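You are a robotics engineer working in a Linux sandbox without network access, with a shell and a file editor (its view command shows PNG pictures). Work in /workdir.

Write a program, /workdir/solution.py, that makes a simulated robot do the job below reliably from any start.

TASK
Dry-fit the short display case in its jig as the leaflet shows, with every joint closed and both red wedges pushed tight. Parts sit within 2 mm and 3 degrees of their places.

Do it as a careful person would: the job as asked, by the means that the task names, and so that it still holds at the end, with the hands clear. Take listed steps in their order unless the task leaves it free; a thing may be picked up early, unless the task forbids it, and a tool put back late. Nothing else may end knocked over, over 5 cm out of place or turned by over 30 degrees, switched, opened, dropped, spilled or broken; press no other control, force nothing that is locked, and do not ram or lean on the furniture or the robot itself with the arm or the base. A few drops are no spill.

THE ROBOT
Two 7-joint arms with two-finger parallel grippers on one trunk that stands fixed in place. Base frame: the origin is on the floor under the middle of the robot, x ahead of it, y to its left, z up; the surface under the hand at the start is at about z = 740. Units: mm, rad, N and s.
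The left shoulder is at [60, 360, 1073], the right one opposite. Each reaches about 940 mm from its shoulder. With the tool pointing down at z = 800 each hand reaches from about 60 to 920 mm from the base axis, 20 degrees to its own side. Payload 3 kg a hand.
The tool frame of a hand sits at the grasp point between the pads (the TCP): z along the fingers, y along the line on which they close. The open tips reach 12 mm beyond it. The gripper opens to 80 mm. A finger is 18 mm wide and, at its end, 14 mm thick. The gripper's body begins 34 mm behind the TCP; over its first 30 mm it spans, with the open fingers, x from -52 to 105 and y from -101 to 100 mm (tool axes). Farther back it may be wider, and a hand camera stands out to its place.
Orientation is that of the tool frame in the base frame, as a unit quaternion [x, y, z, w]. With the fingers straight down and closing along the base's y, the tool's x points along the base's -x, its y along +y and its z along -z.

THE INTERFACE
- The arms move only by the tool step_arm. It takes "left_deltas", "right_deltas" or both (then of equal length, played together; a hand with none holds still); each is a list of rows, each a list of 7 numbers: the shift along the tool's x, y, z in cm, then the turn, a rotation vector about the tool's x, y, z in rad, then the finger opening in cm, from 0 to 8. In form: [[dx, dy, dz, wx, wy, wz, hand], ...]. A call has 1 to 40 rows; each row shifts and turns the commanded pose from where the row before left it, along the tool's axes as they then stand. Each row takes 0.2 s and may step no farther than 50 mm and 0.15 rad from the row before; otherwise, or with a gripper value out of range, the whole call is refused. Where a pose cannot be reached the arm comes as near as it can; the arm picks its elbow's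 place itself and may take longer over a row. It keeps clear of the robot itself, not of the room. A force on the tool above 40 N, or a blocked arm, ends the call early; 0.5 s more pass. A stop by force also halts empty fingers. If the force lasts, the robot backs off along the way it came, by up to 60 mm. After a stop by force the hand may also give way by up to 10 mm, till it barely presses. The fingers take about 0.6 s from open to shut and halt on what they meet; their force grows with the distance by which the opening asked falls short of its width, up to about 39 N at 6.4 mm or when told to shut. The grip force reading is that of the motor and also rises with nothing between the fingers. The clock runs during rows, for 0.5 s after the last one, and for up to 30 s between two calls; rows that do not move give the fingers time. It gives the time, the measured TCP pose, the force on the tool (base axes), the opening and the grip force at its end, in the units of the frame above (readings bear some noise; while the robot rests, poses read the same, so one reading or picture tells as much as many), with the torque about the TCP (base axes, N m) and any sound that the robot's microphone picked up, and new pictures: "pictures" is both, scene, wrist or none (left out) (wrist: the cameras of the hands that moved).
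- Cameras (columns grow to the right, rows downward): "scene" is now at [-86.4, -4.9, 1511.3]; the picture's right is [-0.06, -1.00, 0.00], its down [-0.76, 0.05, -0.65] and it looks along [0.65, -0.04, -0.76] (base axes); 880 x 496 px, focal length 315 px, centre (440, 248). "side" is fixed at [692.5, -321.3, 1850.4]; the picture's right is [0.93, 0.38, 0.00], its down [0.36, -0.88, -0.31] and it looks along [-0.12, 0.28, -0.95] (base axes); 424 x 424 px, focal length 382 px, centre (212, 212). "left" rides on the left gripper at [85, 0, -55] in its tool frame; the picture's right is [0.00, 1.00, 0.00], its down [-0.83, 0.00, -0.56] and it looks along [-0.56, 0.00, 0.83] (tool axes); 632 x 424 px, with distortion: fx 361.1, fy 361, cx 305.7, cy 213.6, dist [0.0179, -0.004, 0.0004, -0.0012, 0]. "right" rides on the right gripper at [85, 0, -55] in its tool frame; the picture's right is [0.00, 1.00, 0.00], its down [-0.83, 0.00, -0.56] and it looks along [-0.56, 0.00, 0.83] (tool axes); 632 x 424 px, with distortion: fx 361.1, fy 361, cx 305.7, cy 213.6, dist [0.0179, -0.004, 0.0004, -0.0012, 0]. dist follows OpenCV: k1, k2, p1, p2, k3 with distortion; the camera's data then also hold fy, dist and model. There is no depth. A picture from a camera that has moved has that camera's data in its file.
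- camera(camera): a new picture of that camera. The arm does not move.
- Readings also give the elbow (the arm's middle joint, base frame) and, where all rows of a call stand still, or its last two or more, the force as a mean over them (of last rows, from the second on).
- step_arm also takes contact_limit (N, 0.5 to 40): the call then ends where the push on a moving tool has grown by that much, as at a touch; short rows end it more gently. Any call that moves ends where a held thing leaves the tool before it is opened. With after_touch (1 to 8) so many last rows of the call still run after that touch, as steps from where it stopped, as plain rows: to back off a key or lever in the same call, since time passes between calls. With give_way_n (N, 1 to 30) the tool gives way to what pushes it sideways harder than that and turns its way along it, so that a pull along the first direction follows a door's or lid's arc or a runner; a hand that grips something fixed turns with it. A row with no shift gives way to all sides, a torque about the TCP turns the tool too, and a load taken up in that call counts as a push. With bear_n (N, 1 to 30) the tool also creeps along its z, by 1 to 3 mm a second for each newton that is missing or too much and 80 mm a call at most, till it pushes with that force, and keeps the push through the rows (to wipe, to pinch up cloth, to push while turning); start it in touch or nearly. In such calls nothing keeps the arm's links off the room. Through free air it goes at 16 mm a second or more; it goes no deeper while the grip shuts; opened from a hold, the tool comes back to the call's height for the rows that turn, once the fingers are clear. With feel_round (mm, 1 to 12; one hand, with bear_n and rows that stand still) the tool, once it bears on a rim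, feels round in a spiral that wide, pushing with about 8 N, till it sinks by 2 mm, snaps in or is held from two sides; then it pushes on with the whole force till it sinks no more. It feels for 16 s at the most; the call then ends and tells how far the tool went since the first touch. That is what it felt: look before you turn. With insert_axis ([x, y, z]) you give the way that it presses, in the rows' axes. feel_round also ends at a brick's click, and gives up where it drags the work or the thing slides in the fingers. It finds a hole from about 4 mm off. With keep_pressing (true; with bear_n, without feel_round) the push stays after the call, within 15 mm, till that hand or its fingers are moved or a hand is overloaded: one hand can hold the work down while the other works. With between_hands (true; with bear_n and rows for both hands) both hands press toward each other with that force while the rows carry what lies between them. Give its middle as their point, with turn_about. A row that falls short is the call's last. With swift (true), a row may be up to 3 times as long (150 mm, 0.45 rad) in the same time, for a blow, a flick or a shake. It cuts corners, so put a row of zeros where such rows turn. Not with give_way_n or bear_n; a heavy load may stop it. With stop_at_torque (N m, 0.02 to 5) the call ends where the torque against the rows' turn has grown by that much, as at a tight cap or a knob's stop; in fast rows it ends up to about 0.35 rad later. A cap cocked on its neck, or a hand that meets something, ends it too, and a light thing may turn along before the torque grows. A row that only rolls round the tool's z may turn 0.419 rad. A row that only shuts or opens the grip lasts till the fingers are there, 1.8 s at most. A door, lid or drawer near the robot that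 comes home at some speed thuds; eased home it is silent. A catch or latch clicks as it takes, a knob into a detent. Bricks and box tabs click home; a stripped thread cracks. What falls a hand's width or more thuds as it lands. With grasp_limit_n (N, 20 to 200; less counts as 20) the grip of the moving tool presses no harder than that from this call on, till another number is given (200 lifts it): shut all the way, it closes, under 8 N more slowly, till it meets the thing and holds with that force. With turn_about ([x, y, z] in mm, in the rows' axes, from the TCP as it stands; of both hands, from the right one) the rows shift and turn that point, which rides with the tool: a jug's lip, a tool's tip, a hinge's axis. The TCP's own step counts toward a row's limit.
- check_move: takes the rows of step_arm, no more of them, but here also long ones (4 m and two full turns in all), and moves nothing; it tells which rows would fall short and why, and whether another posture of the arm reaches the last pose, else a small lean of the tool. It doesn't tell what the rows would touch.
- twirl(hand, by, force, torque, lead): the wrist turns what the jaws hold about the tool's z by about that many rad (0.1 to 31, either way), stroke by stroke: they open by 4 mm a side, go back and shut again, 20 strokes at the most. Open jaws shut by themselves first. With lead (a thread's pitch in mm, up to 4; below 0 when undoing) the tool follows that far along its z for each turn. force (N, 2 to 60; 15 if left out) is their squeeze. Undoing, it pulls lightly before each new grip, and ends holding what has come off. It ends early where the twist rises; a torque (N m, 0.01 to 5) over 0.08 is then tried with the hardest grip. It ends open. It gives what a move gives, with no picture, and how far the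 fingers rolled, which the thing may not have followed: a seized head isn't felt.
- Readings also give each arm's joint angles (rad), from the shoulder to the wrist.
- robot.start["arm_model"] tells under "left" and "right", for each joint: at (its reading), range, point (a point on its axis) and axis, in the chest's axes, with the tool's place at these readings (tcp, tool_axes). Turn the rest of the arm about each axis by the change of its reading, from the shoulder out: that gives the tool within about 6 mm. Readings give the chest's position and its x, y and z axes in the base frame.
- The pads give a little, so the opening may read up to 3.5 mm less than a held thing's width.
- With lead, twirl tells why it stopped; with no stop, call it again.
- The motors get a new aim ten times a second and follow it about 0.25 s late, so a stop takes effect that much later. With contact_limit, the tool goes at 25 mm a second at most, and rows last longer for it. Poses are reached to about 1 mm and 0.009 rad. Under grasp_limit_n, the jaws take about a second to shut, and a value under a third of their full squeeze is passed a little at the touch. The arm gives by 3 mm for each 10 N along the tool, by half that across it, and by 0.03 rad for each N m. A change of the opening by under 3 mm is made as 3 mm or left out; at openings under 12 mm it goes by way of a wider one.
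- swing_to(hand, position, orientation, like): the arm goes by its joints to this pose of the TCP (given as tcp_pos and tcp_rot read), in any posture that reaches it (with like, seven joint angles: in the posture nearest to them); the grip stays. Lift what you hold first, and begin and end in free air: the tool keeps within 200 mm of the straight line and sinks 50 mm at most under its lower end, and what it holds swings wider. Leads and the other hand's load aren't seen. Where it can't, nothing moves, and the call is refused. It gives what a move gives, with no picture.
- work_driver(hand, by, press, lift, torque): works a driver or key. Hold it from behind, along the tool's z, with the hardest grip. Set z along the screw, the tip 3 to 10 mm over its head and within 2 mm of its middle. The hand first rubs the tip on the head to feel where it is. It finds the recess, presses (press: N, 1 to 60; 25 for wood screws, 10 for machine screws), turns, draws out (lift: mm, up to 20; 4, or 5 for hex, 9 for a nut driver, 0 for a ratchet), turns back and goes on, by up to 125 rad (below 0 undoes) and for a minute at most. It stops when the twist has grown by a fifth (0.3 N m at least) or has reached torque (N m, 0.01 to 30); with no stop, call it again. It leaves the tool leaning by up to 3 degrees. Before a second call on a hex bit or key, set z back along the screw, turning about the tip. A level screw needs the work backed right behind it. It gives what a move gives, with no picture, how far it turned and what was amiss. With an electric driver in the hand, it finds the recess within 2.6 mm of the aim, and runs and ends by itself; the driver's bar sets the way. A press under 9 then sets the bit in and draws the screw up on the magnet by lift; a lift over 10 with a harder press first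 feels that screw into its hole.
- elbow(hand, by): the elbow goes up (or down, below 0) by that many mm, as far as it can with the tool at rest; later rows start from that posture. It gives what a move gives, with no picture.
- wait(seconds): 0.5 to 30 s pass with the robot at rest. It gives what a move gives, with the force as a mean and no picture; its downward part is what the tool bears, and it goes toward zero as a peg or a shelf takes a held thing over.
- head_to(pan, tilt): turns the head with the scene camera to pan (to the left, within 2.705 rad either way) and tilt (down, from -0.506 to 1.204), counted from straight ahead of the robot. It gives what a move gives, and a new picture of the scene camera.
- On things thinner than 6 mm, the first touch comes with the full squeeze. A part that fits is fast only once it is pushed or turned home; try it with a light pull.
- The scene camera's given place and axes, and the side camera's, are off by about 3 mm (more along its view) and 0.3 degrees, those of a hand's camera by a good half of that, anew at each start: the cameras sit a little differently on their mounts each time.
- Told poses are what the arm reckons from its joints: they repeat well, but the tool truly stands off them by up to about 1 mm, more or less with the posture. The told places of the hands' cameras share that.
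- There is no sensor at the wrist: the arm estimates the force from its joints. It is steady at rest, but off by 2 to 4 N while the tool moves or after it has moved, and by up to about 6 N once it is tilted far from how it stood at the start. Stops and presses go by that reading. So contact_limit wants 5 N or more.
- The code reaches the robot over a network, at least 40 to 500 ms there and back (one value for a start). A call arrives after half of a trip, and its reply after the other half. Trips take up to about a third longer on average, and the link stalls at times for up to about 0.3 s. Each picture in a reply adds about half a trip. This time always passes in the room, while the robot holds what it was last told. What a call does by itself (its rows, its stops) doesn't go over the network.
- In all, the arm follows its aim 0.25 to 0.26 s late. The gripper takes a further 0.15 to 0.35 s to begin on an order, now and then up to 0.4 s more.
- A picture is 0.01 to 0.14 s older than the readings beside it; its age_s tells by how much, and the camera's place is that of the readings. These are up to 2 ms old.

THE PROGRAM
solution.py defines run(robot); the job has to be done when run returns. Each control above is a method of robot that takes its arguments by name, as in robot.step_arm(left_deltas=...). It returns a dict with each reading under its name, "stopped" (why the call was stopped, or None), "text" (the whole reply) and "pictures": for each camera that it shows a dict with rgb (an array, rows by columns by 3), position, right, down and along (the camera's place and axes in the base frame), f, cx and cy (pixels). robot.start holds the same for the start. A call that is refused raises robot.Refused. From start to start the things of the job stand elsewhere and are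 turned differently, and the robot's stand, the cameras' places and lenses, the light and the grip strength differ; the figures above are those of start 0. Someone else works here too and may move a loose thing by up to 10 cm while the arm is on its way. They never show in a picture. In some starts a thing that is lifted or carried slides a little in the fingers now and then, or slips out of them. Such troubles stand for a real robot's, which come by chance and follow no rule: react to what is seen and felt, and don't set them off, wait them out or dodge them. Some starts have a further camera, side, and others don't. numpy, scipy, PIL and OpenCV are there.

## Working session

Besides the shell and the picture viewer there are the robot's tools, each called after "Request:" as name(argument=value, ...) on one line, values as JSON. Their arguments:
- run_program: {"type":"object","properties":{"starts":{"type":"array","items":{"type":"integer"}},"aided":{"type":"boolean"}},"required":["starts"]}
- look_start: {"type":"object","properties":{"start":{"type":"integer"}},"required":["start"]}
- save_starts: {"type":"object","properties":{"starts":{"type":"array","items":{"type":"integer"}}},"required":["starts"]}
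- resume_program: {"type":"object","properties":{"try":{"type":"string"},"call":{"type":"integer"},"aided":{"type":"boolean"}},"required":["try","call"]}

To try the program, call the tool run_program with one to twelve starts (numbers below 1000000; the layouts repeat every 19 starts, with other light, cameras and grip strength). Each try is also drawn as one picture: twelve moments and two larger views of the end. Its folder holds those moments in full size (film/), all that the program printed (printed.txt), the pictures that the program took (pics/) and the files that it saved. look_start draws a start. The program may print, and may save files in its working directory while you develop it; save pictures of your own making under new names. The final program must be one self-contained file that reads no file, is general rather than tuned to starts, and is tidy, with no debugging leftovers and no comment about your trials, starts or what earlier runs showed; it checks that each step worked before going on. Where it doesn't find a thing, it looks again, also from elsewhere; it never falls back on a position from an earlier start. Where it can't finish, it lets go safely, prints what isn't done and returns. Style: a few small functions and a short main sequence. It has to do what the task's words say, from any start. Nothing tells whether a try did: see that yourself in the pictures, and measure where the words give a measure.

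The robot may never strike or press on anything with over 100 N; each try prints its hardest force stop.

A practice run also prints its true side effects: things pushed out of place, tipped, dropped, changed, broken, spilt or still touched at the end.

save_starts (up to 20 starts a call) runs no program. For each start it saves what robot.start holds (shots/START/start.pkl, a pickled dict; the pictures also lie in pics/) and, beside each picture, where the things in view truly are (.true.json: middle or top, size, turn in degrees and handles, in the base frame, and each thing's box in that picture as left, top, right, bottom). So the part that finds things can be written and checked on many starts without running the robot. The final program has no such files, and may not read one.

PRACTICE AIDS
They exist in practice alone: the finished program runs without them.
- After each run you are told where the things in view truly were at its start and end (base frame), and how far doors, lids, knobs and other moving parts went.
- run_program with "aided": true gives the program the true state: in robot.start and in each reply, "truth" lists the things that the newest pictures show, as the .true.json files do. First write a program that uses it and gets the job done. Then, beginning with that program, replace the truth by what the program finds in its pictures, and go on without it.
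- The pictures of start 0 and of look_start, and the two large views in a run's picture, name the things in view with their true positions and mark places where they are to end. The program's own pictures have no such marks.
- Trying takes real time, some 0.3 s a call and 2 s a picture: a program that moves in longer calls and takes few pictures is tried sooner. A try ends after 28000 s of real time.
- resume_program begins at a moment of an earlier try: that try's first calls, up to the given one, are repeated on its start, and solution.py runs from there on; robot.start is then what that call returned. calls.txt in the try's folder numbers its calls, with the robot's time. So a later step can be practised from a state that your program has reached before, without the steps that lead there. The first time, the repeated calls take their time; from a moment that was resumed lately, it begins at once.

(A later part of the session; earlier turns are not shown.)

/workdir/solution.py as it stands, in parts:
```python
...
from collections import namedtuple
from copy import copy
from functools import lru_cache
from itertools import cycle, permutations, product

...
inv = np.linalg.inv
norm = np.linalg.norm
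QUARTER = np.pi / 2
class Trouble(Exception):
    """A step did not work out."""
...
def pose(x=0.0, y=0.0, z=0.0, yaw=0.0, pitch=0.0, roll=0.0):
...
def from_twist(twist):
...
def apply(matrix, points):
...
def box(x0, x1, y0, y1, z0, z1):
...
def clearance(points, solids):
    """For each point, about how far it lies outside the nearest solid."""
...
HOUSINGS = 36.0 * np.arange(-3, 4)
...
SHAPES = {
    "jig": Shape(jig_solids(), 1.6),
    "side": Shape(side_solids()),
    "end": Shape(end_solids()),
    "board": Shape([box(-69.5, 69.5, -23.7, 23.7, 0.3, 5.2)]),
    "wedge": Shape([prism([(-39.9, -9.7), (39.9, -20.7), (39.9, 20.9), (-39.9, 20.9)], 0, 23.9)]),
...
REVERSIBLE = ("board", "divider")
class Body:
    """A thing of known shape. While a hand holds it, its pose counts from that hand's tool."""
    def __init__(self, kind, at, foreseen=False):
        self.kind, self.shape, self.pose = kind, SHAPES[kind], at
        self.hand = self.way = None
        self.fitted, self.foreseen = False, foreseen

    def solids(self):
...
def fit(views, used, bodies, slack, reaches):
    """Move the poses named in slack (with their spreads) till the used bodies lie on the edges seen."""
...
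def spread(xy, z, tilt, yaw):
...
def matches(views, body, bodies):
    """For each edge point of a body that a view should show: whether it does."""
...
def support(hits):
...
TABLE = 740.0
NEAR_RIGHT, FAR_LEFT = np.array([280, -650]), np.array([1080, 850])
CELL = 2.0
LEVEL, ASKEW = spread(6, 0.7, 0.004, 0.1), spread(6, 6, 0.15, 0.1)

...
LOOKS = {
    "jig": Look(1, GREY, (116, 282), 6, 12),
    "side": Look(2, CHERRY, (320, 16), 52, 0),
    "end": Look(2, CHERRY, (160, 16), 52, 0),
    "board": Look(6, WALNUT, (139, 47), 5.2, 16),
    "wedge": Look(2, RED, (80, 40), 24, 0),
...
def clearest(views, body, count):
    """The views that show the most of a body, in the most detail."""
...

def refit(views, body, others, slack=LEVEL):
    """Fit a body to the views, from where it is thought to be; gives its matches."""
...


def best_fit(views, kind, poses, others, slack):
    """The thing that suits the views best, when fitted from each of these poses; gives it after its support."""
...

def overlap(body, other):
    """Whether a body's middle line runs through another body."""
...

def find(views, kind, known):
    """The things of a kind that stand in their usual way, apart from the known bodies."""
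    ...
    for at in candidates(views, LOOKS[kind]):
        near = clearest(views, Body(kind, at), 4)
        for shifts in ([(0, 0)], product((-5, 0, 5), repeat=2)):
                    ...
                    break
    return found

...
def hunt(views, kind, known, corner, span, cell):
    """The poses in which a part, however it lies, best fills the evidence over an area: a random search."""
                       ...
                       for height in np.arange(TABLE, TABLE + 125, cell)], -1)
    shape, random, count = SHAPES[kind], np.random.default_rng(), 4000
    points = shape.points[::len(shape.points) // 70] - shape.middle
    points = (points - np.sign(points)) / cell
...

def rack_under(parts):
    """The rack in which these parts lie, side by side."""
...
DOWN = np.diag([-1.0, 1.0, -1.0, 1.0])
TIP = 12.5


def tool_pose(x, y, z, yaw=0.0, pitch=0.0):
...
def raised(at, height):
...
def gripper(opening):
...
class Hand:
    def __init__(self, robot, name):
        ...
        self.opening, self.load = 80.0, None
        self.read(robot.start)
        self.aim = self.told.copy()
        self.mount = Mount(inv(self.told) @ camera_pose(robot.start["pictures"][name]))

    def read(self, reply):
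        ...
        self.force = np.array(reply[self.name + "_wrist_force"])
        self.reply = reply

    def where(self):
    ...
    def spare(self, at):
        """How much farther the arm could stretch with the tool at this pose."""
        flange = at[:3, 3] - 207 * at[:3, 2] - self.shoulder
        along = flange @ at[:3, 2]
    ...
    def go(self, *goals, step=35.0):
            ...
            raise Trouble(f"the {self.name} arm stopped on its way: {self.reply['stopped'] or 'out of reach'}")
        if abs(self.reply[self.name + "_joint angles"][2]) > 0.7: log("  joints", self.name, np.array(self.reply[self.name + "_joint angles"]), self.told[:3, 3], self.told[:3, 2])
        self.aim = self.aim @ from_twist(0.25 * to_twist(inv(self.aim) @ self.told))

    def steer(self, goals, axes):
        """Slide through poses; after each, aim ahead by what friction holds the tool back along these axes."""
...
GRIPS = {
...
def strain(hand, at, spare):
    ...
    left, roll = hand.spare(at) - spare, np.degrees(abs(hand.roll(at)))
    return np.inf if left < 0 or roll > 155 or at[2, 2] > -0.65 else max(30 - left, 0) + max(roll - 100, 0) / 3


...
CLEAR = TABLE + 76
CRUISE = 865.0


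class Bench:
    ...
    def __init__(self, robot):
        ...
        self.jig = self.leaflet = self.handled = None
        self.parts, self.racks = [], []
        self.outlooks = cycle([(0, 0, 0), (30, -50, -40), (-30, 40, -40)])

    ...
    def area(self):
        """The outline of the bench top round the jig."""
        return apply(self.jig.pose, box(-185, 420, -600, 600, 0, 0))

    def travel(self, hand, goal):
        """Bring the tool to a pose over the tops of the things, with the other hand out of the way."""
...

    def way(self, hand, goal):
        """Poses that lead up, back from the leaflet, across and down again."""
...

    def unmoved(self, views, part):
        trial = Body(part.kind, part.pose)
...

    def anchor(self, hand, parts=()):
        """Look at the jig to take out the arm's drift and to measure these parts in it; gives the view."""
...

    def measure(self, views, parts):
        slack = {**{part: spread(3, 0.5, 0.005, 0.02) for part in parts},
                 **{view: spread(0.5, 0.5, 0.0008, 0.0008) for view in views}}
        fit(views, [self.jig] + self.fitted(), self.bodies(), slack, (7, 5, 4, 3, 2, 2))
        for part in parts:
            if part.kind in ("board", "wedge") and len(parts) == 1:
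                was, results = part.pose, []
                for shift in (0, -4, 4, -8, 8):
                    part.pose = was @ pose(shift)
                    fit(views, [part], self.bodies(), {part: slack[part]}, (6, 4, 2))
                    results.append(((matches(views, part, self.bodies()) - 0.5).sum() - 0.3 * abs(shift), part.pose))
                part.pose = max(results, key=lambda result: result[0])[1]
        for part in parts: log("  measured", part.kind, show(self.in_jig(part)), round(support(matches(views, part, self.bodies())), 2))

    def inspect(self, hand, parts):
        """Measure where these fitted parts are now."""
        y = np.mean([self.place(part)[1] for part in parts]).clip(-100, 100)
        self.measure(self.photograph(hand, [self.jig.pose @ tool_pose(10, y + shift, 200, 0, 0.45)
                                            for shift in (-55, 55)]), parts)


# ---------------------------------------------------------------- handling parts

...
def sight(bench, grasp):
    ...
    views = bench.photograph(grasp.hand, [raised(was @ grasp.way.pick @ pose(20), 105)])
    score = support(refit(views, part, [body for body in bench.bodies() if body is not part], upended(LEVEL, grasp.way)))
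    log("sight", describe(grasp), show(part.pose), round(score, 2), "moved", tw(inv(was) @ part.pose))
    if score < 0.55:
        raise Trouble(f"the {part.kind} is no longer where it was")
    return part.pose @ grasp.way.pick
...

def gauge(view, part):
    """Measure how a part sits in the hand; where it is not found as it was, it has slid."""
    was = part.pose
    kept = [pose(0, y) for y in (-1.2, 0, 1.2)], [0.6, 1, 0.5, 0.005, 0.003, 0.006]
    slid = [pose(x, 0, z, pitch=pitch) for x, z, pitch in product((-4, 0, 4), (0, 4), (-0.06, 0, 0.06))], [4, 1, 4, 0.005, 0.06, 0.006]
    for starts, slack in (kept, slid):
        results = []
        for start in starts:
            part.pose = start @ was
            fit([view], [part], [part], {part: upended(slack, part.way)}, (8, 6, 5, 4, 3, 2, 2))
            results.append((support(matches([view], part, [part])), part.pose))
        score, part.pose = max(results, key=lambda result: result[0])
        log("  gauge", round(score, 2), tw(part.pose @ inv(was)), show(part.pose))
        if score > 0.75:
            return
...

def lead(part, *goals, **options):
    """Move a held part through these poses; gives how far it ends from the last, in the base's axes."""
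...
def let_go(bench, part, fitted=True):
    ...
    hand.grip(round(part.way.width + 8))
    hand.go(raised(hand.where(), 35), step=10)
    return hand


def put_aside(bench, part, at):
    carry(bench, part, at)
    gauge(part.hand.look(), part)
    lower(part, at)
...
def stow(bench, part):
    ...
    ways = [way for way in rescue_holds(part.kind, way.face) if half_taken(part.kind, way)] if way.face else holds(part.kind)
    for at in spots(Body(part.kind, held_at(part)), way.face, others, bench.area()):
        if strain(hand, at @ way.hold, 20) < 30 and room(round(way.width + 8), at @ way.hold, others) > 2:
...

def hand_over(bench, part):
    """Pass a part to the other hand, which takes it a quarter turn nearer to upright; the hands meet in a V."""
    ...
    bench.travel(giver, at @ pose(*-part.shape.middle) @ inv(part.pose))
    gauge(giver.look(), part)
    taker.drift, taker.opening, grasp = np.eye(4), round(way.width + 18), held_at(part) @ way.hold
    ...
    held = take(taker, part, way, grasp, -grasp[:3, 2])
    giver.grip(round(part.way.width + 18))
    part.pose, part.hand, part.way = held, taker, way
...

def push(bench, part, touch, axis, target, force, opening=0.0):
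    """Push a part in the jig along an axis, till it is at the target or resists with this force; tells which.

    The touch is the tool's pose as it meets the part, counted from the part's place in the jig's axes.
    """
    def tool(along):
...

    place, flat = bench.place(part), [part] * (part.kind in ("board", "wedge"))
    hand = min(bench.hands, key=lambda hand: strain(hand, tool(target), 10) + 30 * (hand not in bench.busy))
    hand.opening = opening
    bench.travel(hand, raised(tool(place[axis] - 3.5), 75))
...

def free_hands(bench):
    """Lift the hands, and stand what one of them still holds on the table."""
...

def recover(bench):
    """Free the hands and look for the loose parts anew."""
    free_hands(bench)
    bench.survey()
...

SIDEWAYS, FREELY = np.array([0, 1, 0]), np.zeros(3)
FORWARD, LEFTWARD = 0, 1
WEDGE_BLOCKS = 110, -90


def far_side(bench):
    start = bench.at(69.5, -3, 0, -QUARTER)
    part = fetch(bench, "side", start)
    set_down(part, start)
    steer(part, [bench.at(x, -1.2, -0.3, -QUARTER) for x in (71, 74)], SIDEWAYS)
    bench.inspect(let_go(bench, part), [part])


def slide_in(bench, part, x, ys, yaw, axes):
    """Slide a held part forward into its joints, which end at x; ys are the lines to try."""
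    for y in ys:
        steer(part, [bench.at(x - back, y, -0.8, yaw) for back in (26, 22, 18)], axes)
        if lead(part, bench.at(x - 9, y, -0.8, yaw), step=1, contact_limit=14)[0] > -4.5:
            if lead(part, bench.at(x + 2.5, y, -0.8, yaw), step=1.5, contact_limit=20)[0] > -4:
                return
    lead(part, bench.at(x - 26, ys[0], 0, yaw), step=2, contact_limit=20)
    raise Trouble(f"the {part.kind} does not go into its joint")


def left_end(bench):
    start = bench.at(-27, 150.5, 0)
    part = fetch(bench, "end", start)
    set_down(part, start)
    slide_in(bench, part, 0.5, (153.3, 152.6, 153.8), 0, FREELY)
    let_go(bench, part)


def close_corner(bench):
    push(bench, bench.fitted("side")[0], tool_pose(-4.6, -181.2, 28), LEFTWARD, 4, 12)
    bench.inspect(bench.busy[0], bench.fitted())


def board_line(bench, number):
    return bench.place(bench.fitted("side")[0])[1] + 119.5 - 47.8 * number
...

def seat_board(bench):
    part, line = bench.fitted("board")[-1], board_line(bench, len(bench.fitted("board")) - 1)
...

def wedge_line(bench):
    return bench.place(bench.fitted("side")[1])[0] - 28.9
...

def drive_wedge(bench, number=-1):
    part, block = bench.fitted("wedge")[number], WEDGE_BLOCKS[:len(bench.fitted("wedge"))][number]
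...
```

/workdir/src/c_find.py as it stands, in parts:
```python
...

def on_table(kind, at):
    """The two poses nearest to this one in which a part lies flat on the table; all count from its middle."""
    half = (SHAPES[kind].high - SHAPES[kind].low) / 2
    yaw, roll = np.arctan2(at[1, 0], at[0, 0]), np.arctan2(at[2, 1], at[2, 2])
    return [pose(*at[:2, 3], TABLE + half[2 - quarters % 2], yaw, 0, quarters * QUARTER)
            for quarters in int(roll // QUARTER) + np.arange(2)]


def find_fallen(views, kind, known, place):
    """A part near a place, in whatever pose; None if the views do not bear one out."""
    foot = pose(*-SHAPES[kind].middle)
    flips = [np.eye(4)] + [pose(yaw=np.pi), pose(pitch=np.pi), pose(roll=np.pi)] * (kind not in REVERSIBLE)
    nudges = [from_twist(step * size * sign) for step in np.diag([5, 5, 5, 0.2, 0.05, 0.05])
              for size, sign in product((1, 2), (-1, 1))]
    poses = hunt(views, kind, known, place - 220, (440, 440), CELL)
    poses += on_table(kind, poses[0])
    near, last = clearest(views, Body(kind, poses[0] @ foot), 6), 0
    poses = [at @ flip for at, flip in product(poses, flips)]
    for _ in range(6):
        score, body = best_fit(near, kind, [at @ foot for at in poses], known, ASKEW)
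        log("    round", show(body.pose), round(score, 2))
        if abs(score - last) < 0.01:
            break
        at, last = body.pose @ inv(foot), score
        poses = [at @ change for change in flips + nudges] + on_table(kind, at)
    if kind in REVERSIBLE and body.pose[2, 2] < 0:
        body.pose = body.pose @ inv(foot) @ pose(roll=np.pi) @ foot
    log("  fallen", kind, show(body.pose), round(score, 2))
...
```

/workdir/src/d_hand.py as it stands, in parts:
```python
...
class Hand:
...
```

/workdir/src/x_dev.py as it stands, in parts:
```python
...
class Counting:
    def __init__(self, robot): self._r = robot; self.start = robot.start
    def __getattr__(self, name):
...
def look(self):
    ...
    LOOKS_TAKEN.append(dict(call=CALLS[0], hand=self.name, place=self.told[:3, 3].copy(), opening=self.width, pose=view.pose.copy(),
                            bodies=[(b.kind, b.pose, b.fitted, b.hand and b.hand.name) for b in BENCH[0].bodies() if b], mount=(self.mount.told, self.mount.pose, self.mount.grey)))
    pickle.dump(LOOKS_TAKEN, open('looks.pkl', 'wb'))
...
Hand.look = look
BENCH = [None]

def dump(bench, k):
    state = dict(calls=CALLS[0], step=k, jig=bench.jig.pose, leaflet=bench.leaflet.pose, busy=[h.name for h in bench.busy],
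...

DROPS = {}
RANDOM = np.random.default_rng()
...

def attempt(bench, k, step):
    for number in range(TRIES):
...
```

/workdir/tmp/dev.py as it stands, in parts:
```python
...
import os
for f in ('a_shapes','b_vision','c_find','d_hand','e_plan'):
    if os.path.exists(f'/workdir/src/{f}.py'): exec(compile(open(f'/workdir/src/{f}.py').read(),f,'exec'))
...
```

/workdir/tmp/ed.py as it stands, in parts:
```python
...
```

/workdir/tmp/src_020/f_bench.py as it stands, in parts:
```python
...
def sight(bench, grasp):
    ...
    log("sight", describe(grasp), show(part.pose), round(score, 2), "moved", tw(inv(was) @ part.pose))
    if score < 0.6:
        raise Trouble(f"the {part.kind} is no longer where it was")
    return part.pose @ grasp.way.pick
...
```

```bash
cd /workdir; export OMP_NUM_THREADS=1; cp -r src tmp/src_022; python - <<'E'
exec(open('tmp/ed.py').read())
f=F('c_find')
f.between('def refit','def overlap','''def best_fit(views, body, poses, others, slack=LEVEL):
    """Fit a body to the views from each of these poses and keep the best, the first if in doubt; gives its support."""
    results, others = [], [other for other in others if other is not body] + [body]
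    for body.pose in poses:
        loose = [copy(view) for view in views]
        fit(loose, [body], others, {body: slack, **{view: spread(0.3, 0.3, 0.0005, 0.0005) for view in loose}},
            (7, 5, 4, 3, 2, 2))
        hits = matches(loose, body, others)
        results.append(((hits - 0.5).sum() - 2 * bool(results), support(hits), body.pose))
    _, score, body.pose = max(results, key=lambda result: result[0])
    return score


def nudges(sizes):
    """Small moves of a thing, once and twice these sizes along and about each of its axes."""
    return [np.eye(4)] + [from_twist(step * times) for step in np.diag(sizes) if step.any() for times in (-1, 1, -2, 2)]


def track(views, body, others, slack=LEVEL, sizes=(4, 2, 0, 0, 0, 0.04)):
    """Fit a body to the views from round where it is thought to be; gives its support."""
    for _ in range(2):
        score = best_fit(views, body, [body.pose @ nudge for nudge in nudges(sizes)], others, slack)
        if score > 0.8:
            break
    return score


''')
f.between('        near = clearest(views, Body(kind, at), 4)','    return found','''        body = Body(kind, at)
        near = clearest(views, body, 4)
        for shifts in ([(0, 0)], product((0, -5, 5), repeat=2)):
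            if len(found) < LOOKS[kind].count and not any(overlap(Body(kind, at), other) for other in known + found):
                poses = [at @ pose(x, y, 0, turn) for (x, y), turn in product(shifts, turns)]
                score = best_fit(near, body, poses, known + found)
                if score > (0.85 if len(poses) <= 2 else 0.72) and not any(overlap(body, other) for other in found):
                    found.append(body)
                if score < 0.3 or body in found:
                    break
''')
f.sub('''    shape, random, count = SHAPES[kind], np.random.default_rng(), 4000
''','''    columns = np.indices((*volume.shape[:2], 1))[..., 0].T.swapaxes(0, 1) * cell + np.r_[corner, known[0].pose[2, 3]]
    volume[clearance(apply(inv(known[0].pose), columns.reshape(-1, 3)), BENCH[None]).reshape(volume.shape[:2]) > 10] = -1
    shape, random, count = SHAPES[kind], np.random.default_rng(), 4000
''')
f.sub('CELL = 2.0\n','BENCH = box(-165, 420, -600, 600, -1, 1)\nCELL = 2.0\n')
f.between('def on_table','def rack_under','''def on_table(kind, at):
    """The poses nearest to this one in which a part lies flat on the table; all count from its middle."""
    half = (SHAPES[kind].high - SHAPES[kind].low) / 2
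    return [pose(*at[:2, 3], TABLE + half[2 - face % 2], np.arctan2(at[1, 0], at[0, 0]) + turn, 0, face * QUARTER)
            for face, turn in product(range(4), (0, np.pi))]


def find_fallen(views, kind, known, place):
    """A part near a place, in whatever pose; None if the views do not bear one out."""
    foot = pose(*-SHAPES[kind].middle)
    flips = [np.eye(4)] + [pose(yaw=np.pi), pose(pitch=np.pi), pose(roll=np.pi)] * (kind not in REVERSIBLE)
    poses = [at @ flip for at, flip in product(hunt(views, kind, known, place - 220, (440, 440), CELL), flips)]
    body = Body(kind, poses[0] @ foot)
    near, score = clearest(views, body, 6), 0
    for _ in range(6):
        last = score
        score = best_fit(near, body, [at @ foot for at in poses + on_table(kind, poses[0])], known, ASKEW)
        if score < last + 0.01:
            break
        poses = [body.pose @ inv(foot) @ change for change in flips + nudges((5, 5, 5, 0.2, 0.05, 0.05))[1:]]
    if kind in REVERSIBLE and body.pose[2, 2] < 0:
        body.pose = body.pose @ inv(foot) @ pose(roll=np.pi) @ foot
    log("  fallen", kind, show(body.pose), round(score, 2))
    return body if score > 0.7 and not any(overlap(body, other) for other in known) else None


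''')

f=F('d_hand')
f.sub('''        self.read(robot.start)
''','''        self.read(robot.start)
        self.posture = self.joints
''')
f.sub('''        self.reply = reply
''','''        self.joints = [float(angle) for angle in reply[self.name + "_joint angles"]]
        self.reply = reply
''')
f.sub('''        if abs(self.reply[self.name + "_joint angles"][2]) > 0.7: log("  joints", self.name, np.array(self.reply[self.name + "_joint angles"]), self.told[:3, 3], self.told[:3, 2])
''','')
f.sub('''    def steer(self''','''    def wound(self):
        """Whether the elbow has wandered far round from its first posture."""
        return abs(self.joints[2]) > 1

    def unwind(self):
        log("  unwind", self.name, np.array(self.joints))
        place = {"position": self.told[:3, 3].tolist(), "orientation": Rotation.from_matrix(self.told[:3, :3]).as_quat().tolist()}
        with suppress(self.robot.Refused):
            self.read(self.robot.swing_to(hand=self.name, like=self.posture, **place))
            self.aim = self.told.copy()
        log("  unwound", np.array(self.joints), self.told[:3, 3], self.reply["stopped"])

    def steer(self''')
F('a_shapes').sub('from copy import copy\n','from contextlib import suppress\nfrom copy import copy\n').sub('cycle, permutations','cycle, islice, permutations').sub("self.hand = self.way = None","self.hand = self.way = self.tight = None")

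f=F('e_plan')
f.sub('''    return np.inf if left < 0 or roll > 155 or at[2, 2] > -0.65 else max(30 - left, 0) + max(roll - 100, 0) / 3
''','''    if left < 0 or roll > 155 or at[2, 2] > -0.65 or at[0, 3] - FLANGE * at[0, 2] < 320:
        return np.inf
    return max(30 - left, 0) + max(roll - 100, 0) / 3
''')
F('d_hand').sub("TIP = 12.5\n","TIP, FLANGE = 12.5, 207\n").sub("- 207 * at","- FLANGE * at")

f=F('f_bench')
f.sub("        self.parts, self.racks = [], []\n","        self.parts, self.racks, self.done = [], [], 0\n")
f.sub("apply(self.jig.pose, box(-185, 420, -600, 600, 0, 0))","apply(self.jig.pose, BENCH)")
f.between('    def travel(','    def way(','''    def park(self, hand):
        hand.go(*self.way(hand, tool_pose(380, hand.side * 520, 1080)), step=48)
        if hand.wound():
            hand.unwind()

    def travel(self, hand, goal):
        """Bring the tool to a pose over the tops of the things, with the other hand out of the way."""
        for other in self.busy:
            if other is not hand:
                self.park(other)
        self.busy = [hand]
        if hand.wound() and not hand.load:
            self.park(hand)
        hand.go(*self.way(hand, goal))

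''')
f.between('    def unmoved(','    def anchor(','''    def still_there(self, views, part, reach):
        """Whether a part is found again within this reach of where it was; it then takes the pose found."""
        trial = Body(part.kind, part.pose)
        others = [body for body in self.bodies() if body is not part]
        score = track(clearest(views, part, 4), trial, others, LEVEL, (4, 4, 0, 0, 0, 0.05) if part.fitted else [0] * 6)
        moved = norm(trial.solids() - part.solids(), axis=-1).max()
        if score < 0.75 or moved > 2: log("  still there?", part.kind, part.fitted, show(part.pose), round(score, 2), round(moved, 1))
        if score > 0.6 and 3 < moved < reach:
            part.pose = trial.pose
        return score > 0.6 and moved < reach

    def complete(self, views):
        """Search for the parts that are missing."""
        for kind in GRIPS:
            while len(self.loose(kind) + self.fitted(kind)) < LOOKS[kind].count:
                if not self.seek(views, kind):
                    raise Trouble(f"a {kind} was not found")

    def survey(self):
        """Find all the loose parts, and make sure of the one that was fitted last."""
        views = self.scan()
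        if self.jig is None:
            views += self.find_jig(views)
            for kind in GRIPS:
                self.parts += find(views, kind, self.bodies())
        else:
            self.parts = [part for part in self.parts if part.fitted or part is not self.handled]
            self.parts = [part for part in self.parts if part.fitted or self.still_there(views, part, 3)]
        self.complete(views)
        for part in self.fitted()[-1:]:
            if not self.still_there(views + self.overlook(self.busy[0], [part]), part, 25):
                self.parts.remove(part)
                self.handled = part
                self.complete(views)
        self.racks = self.racks or [rack_under(self.loose(kind)) for kind in REVERSIBLE]
        self.handled, self.done = None, min(self.done, len(self.fitted()))

''')
f.between('    def measure(','# ---------------------------------------------------------------- handling','''    def measure(self, views, parts):
        slack = {**{part: SEATED for part in parts}, **{view: spread(0.5, 0.5, 0.0008, 0.0008) for view in views}}
        fit(views, [self.jig] + self.fitted(), self.bodies(), slack, (7, 5, 4, 3, 2, 2))
        for part in parts:
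            score = track(views, part, self.bodies(), SEATED, (4, 2, 2 * (part.kind == "divider"), 0, 0, 0.04))
            log("  measured", part.kind, show(self.in_jig(part)), round(score, 2))
            if score < 0.45:
                raise Trouble(f"a {part.kind} is not where it was put")

    def overlook(self, hand, parts):
        """Two pictures of these parts in the jig."""
        y = np.mean([self.place(part)[1] for part in parts]).clip(-100, 100)
        return self.photograph(hand, [self.jig.pose @ tool_pose(10, y + shift, 200, 0, 0.45) for shift in (-55, 55)])

    def inspect(self, parts):
        """Measure where these fitted parts are now."""
        self.measure(self.overlook(self.busy[0], parts), parts)


''')
F('c_find').sub("LEVEL, ASKEW = spread(6, 0.7, 0.004, 0.1), spread(6, 6, 0.15, 0.1)","SEATED, LEVEL, ASKEW = spread(3, 0.5, 0.005, 0.02), spread(6, 0.7, 0.004, 0.1), spread(6, 6, 0.15, 0.1)")
f.sub('''    score = support(refit(views, part, [body for body in bench.bodies() if body is not part], upended(LEVEL, grasp.way)))
''','''    score = track(views, part, bench.bodies(), upended(LEVEL, grasp.way), (4, 0, 0, 0, 0, 0))
''')
f.sub("    if score < 0.55:\n","    if score < 0.6:\n")
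f.between('def gauge(','def lead(','''def gauge(view, part):
    """Measure how a part sits in the hand; where it is not well found as it was, it may have slid."""
    was = part.pose
    score = best_fit([view], part, [pose(0, y) @ was for y in (0, -1.2, 1.2)], [], upended(HELD, part.way))
    log("  gauge", round(score, 2), tw(part.pose @ inv(was)), show(part.pose))
    if score < 0.88:
        kept = part.pose
        slides = [pose(x, 0, z, pitch=pitch) @ was for x, z, pitch in product((-4, 0, 4), (0, 4), (-0.1, 0, 0.1))]
        if best_fit([view], part, slides, [], upended(SLID, part.way)) < score + 0.12:
            part.pose = kept
        log("  slid?", round(support(matches([view], part, [part])), 2), tw(part.pose @ inv(was)))


''')
f.sub("CRUISE = 865.0\n","CRUISE = 865.0\nHELD, SLID = (0.6, 1, 0.5, 0.005, 0.003, 0.006), (4, 1, 4, 0.005, 0.06, 0.006)\n")
f.between('    for at in spots(Body(part.kind, held_at','def hand_over','''    clear = (at for at in spots(Body(part.kind, held_at(part)), way.face, others, bench.area())
             if strain(hand, at @ way.hold, 20) < 30 and gap(gripper(round(way.width + 8)), at @ way.hold, others) > 3)
    places = list(islice(clear, 150))
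    if not places:
        raise Trouble(f"there is no room for the {part.kind}")
    easy = min(map(price, ways)) + 25
    put_aside(bench, part, next((at for at in places if plan(bench.hands, [Body(part.kind, at)], ways, None, others, easy)),
                                places[0]))


''')
f.sub("def put_aside(bench, part, at):\n","def put_aside(bench, part, at):\n    log('put aside', part.kind, show(at))\n")
f.between('    gauge(giver.look(), part)','    giver.grip(round','''    taker.drift, taker.opening, grasp = np.eye(4), 80.0, held_at(part) @ way.hold
    bench.busy = [giver, taker]
    taker.go(grasp @ pose(z=-170), grasp @ pose(15, z=-100))
    seen = Body(part.kind, None)
    sags = [giver.where() @ pose(pitch=pitch) @ part.pose for pitch in (0, -0.05, 0.05, -0.1, 0.1, -0.17, 0.17, -0.25, 0.25)]
    score = best_fit([taker.look()], seen, sags, [], spread(2, 2, 0.03, 0.03))
    log("  offered", round(score, 2), tw(inv(giver.where()) @ seen.pose @ inv(part.pose)))
    grasp, taker.opening = seen.pose @ way.hold if score > 0.5 else grasp, round(way.width + 22)
    taker.go(grasp @ pose(z=-90), step=10)
    held = take(taker, part, way, grasp, -grasp[:3, 2])
''')
f.sub("    hand.go(raised(hand.where(), 35), step=10)\n    return hand\n","    hand.go(raised(hand.where(), 35), step=10)\n")

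f=F('g_steps')
f.between('SIDEWAYS, FREELY','def slide_in','''SIDEWAYS, FREELY = np.array([0, 1, 0]), np.zeros(3)
FORWARD, LEFTWARD = 0, 1
WEDGE_BLOCKS = 110, -90

# For each kind and axis: the tool's pose as it meets the part, from the part's place, and the fingers' opening.
TOUCHES = {
    ("side", FORWARD): (tool_pose(-17.5, 0, 40), 0), ("side", LEFTWARD): (tool_pose(-4.6, -181.2, 28), 0),
    ("end", FORWARD): (tool_pose(-89.5, 0, 40), 0), ("end", LEFTWARD): (tool_pose(0, 32, 29), 80),
    ("board", FORWARD): (tool_pose(-78.6, -6, 20.6), 0), ("board", LEFTWARD): (tool_pose(0, -38, 20.6), 0),
    ("wedge", FORWARD): (tool_pose(-24.6, 0, 24, -0.137), 0), ("wedge", LEFTWARD): (tool_pose(2.5, -54, 22), 0),
}


def close(bench, part, x, y):
    """Push a part of the frame on till it is no longer short of this place."""
    for _ in range(4):
        short = (x, y) - bench.place(part)
        if short.max() < 1.2:
            return
        push(bench, part, short.argmax(), (x, y)[short.argmax()] + 5, 18)
        bench.inspect(bench.fitted("side", "end"))
    raise Trouble(f"a joint of a {part.kind} does not close")


def lay_far_side(bench):
    start = bench.at(69.5, -3, 0, -QUARTER)
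    part = fetch(bench, "side", start)
    set_down(part, start)
    steer(part, [bench.at(x, -1.2, -0.3, -QUARTER) for x in (71, 74)], SIDEWAYS)
    let_go(bench, part)


def seat_far_side(bench, side):
    bench.inspect([side])
    close(bench, side, 72.3, -3)


''')
f.between('def left_end','def board_line','''def lay_left_end(bench):
    start = bench.at(-27, 150.5, 0)
    part = fetch(bench, "end", start)
    set_down(part, start)
    slide_in(bench, part, 0.5, (153.3, 152.6, 153.8), 0, FREELY)
    let_go(bench, part)


def seat_left_end(bench, end):
    side = bench.fitted("side")[0]
    push(bench, side, LEFTWARD, 4, 12)
    bench.inspect([side, end])
    close(bench, end, 0.3, 152.3)
    close(bench, side, 72, 0.4)


''')
f.between('def seat_board','def wedge_line','''def seat_board(bench, board):
    line = board_line(bench, len(bench.fitted("board")) - 1)
    for _ in range(5):
        x, y = bench.place(board)
        if y < line - 1:
            push(bench, board, LEFTWARD, line + 0.8, 6)
        elif x < -0.3:
            push(bench, board, FORWARD, 3.5, 8)
        else:
            return
    raise Trouble("a board does not go into the groove")


def lay_right_end(bench):
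    y = bench.place(bench.fitted("side")[0])[1] - 153.2
    start = bench.at(-27, y - 1, 0, np.pi)
    part = fetch(bench, "end", start)
    set_down(part, start)
    slide_in(bench, part, 0.5, y + np.array([0, 0.7, -0.7]), np.pi, SIDEWAYS)
    let_go(bench, part)


def seat_right_end(bench, end):
    bench.inspect(bench.fitted("end", "side"))
    close(bench, end, 0.3, -153)


def lay_near_side(bench):
    tips = [apply(bench.in_jig(end), np.array([[-72, 0, 0], [72, 0, 0]])) for end in bench.fitted("end")]
    y = np.mean([tip[tip[:, 0].argmin(), 1] for tip in tips])
    start = bench.at(-97, y, 0, QUARTER)
    part = fetch(bench, "side", start)
    set_down(part, start)
    slide_in(bench, part, -71.5, y + np.array([0, 0.7, -0.7]), QUARTER, SIDEWAYS)
    let_go(bench, part)


def seat_near_side(bench, side):
    end = bench.fitted("end")[1]
    push(bench, end, LEFTWARD, -143, 20)
    bench.inspect(bench.fitted("end", "side"))
    close(bench, side, -72, 0)
    close(bench, end, -0.3, -151.3)


''')
f.between('def drive_wedge','',"""def seat_wedge(bench, wedge):
    block = WEDGE_BLOCKS[bench.fitted("wedge").index(wedge)]
    if bench.place(wedge)[0] < wedge_line(bench) - 5:
        push(bench, wedge, FORWARD, wedge_line(bench) + 1, 6)
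    if not push(bench, wedge, LEFTWARD, block + 16, 20) or bench.place(wedge)[1] < block + 3:
        raise Trouble("a wedge is not tight")
    wedge.tight = bench.place(wedge)[1]


def lay_divider(bench):
    \"\"\"A divider is tilted so that one lower edge finds the housings, and is righted against their wall.\"\"\"
    def tilted(angle, y, z):
        return rim @ pose(0, y, z, roll=-angle) @ pose(0, -2.87)

    slot = HOUSINGS[len(bench.fitted("divider"))]
    far, near = [apply(side.pose, np.array([side.pose[1, 0] * -slot, -4.8, 52])) for side in bench.fitted("side")]
    rim = pose(*(far + near)[:2] / 2, bench.jig.pose[2, 3] + 52, np.arctan2(*(far - near)[1::-1]))
    part = fetch(bench, "divider", raised(rim, -40))
    for x, y in ((0, 0), (0.6, 0.5), (-0.6, -0.5)):
        part.hand.go(raised(tilted(0.2, y, 0), 10) @ pose(x) @ inv(part.pose), step=10)
        if lead(part, tilted(0.2, y, -3) @ pose(x), step=2, contact_limit=15)[2] < 2:
            lead(part, tilted(0.2, 3.6, -4.5), step=1.5, contact_limit=20)
            lead(part, tilted(0.1, 3.4, -6), tilted(0, 3, -8), step=1.5, contact_limit=20)
            if lead(part, raised(rim, -36), step=4, contact_limit=15)[2] < 4:
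                lead(part, raised(rim, -43), step=1.5, contact_limit=15)
                return let_go(bench, part)
        lead(part, raised(held_at(part), 10 + (rim - held_at(part))[2, 3]), step=4)
    raise Trouble("a divider does not go into its housings")


def seat_divider(bench, divider):
    bench.inspect(bench.fitted("side", "wedge") + [divider])
    if bench.in_jig(divider)[2, 3] > 13.4:
        hand, top = bench.busy[0], bench.at(*bench.place(divider), 52 + TIP) @ DOWN
        hand.opening = 0.0
        bench.travel(hand, raised(top, 30))
        hand.move(raised(top, -3), step=1.5, rest=1, contact_limit=15)
        bench.inspect([divider])
    if bench.in_jig(divider)[2, 3] > 13.4:
        raise Trouble("a divider is not down in its housings")
    for wedge in bench.fitted("wedge"):
        if bench.place(wedge)[1] < wedge.tight - 1.2 or not bench.loose():
            seat_wedge(bench, wedge)


Step = namedtuple("Step", "name lay seat")
STEPS = ([Step("the far side", lay_far_side, seat_far_side), Step("the left end", lay_left_end, seat_left_end)]
         + [Step("the boards", lay_board, seat_board)] * 6
         + [Step("the right end", lay_right_end, seat_right_end), Step("the near side", lay_near_side, seat_near_side)]
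         + [Step("the wedges", lay_wedge, seat_wedge)] * 2 + [Step("the dividers", lay_divider, seat_divider)] * 7)


def advance(bench):
    \"\"\"Fit the next part.\"\"\"
    step = STEPS[bench.done]
    log("==", bench.done, step.name, "t =", max(hand.reply["t"] for hand in bench.hands))
    if len(bench.fitted()) == bench.done:
        step.lay(bench)
    step.seat(bench, bench.fitted()[-1])
    bench.done += 1


def verify(bench):
    \"\"\"Measure the finished case once more.\"\"\"
    bench.inspect(bench.fitted("side", "end", "wedge", "divider"))
    for part, place in zip(bench.fitted("side") + bench.fitted("end"), ((72.5, 0.6), (-71.5, 0.6), (0.6, 152.5), (0.6, -151.4))):
        close(bench, part, *place)


def attempt(bench, action):
    \"\"\"Carry out an action; after any trouble, free the hands, look at the table anew and try again.\"\"\"
    for number in range(TRIES):
        try:
            if number:
                free_hands(bench)
                bench.survey()
            action(bench)
            return True
        except Trouble as trouble:
            log("TROUBLE", trouble, [(p.kind, show(held_at(p)), p.hand.width) for p in bench.parts if p.hand])
            print(f"{bench.done}: {trouble}.")
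    return False


def withdraw(bench):
    \"\"\"End with the hands empty and clear of the work.\"\"\"
    with suppress(Trouble):
        free_hands(bench)
        for hand in bench.busy:
            bench.park(hand)


def run(robot):
    bench = Bench(robot)
    going = attempt(bench, Bench.survey)
    for _ in range(2 * len(STEPS)):
        going = going and (bench.done == len(STEPS) or attempt(bench, advance))
    finished = bench.done == len(STEPS) and attempt(bench, verify)
    withdraw(bench)
    if not finished:
        log("GAVE UP")
        print("Not done:", ", ".join(dict.fromkeys(step.name for step in STEPS[bench.done:])) or "closing the joints")
    else: log("ALL DONE")
""")
f.sub("WEDGE_BLOCKS = 110, -90\n","WEDGE_BLOCKS = 110, -90\nTRIES = 8\n")
# move push into the steps file
b=F('f_bench'); i=b.s.index('def push('); j=b.s.index('def free_hands'); push=b.s[i:j]
b.between('def push(','def free_hands',''); b.between('\n\ndef recover','','')
push=push.replace("def push(bench, part, touch, axis, target, force, opening=0.0):","def push(bench, part, axis, target, force):").replace('''tells which.

    The touch is the tool's pose as it meets the part, counted from the part's place in the jig's axes.
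    """''','tells which."""').replace("    place, flat = bench","    touch, opening = TOUCHES[part.kind, axis]\n    place, flat = bench").replace("hand.opening = opening","hand.opening = float(opening)")
f.sub('def close(bench',push+'def close(bench')

f=F('x_dev')
f.between('def dump(','DROPS = {}','')
f.between('def attempt(','','''DECAY = 0.0
_run = run
def run(robot):
    _run(Counting(robot))
_init = Bench.__init__
def init(self, robot):
    _init(self, robot); THE[0] = self
Bench.__init__ = init
''')
f.s=f.s.replace('BENCH[0]','THE[0]').replace('BENCH = [None]','THE = [None]').replace("self.start = robot.start","self.start = robot.start; self.Refused = robot.Refused"); f.save()
E
cat > mk.sh <<'E'
#!/bin/bash
# dev build: mk.sh [python lines to append]
cd /workdir
cat src/[a-g]_*.py src/x_dev.py > solution.py
for l in "$@"; do echo "$l" >> solution.py; done
python -m pyflakes solution.py 2>/dev/null; python -c "import solution"
E
./mk.sh; grep -n "refit\|\.score" src/*.py; python tmp/t19.py 022_start0:273,496,390,87
```

```text
022_start0 87 was  0.93   fallen end (475.84,230.92,747.94 yaw 6.45 tilt -0.04,-57.29) 0.94 16 s
022_start0 273 was  0.64   fallen divider (860.19,334.22,742.54 yaw 133.99 tilt -0.02,57.25) 0.8 12 s
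022_start0 390 was  0.37   fallen side (753.46,-257.37,748.10 yaw -62.70 tilt 0.01,-57.30) 0.92 53 s
022_start0 496 was  0.29   fallen side (676.77,-24.19,740.12 yaw -89.28 tilt -0.01,-0.06) 0.92 49 s
```

```bash
cd /workdir; ./mk.sh "DROPS=dict(side=.4,end=.4,board=.25,wedge=.4,divider=.1); DECAY=.4"
```

```text
(no output)
```

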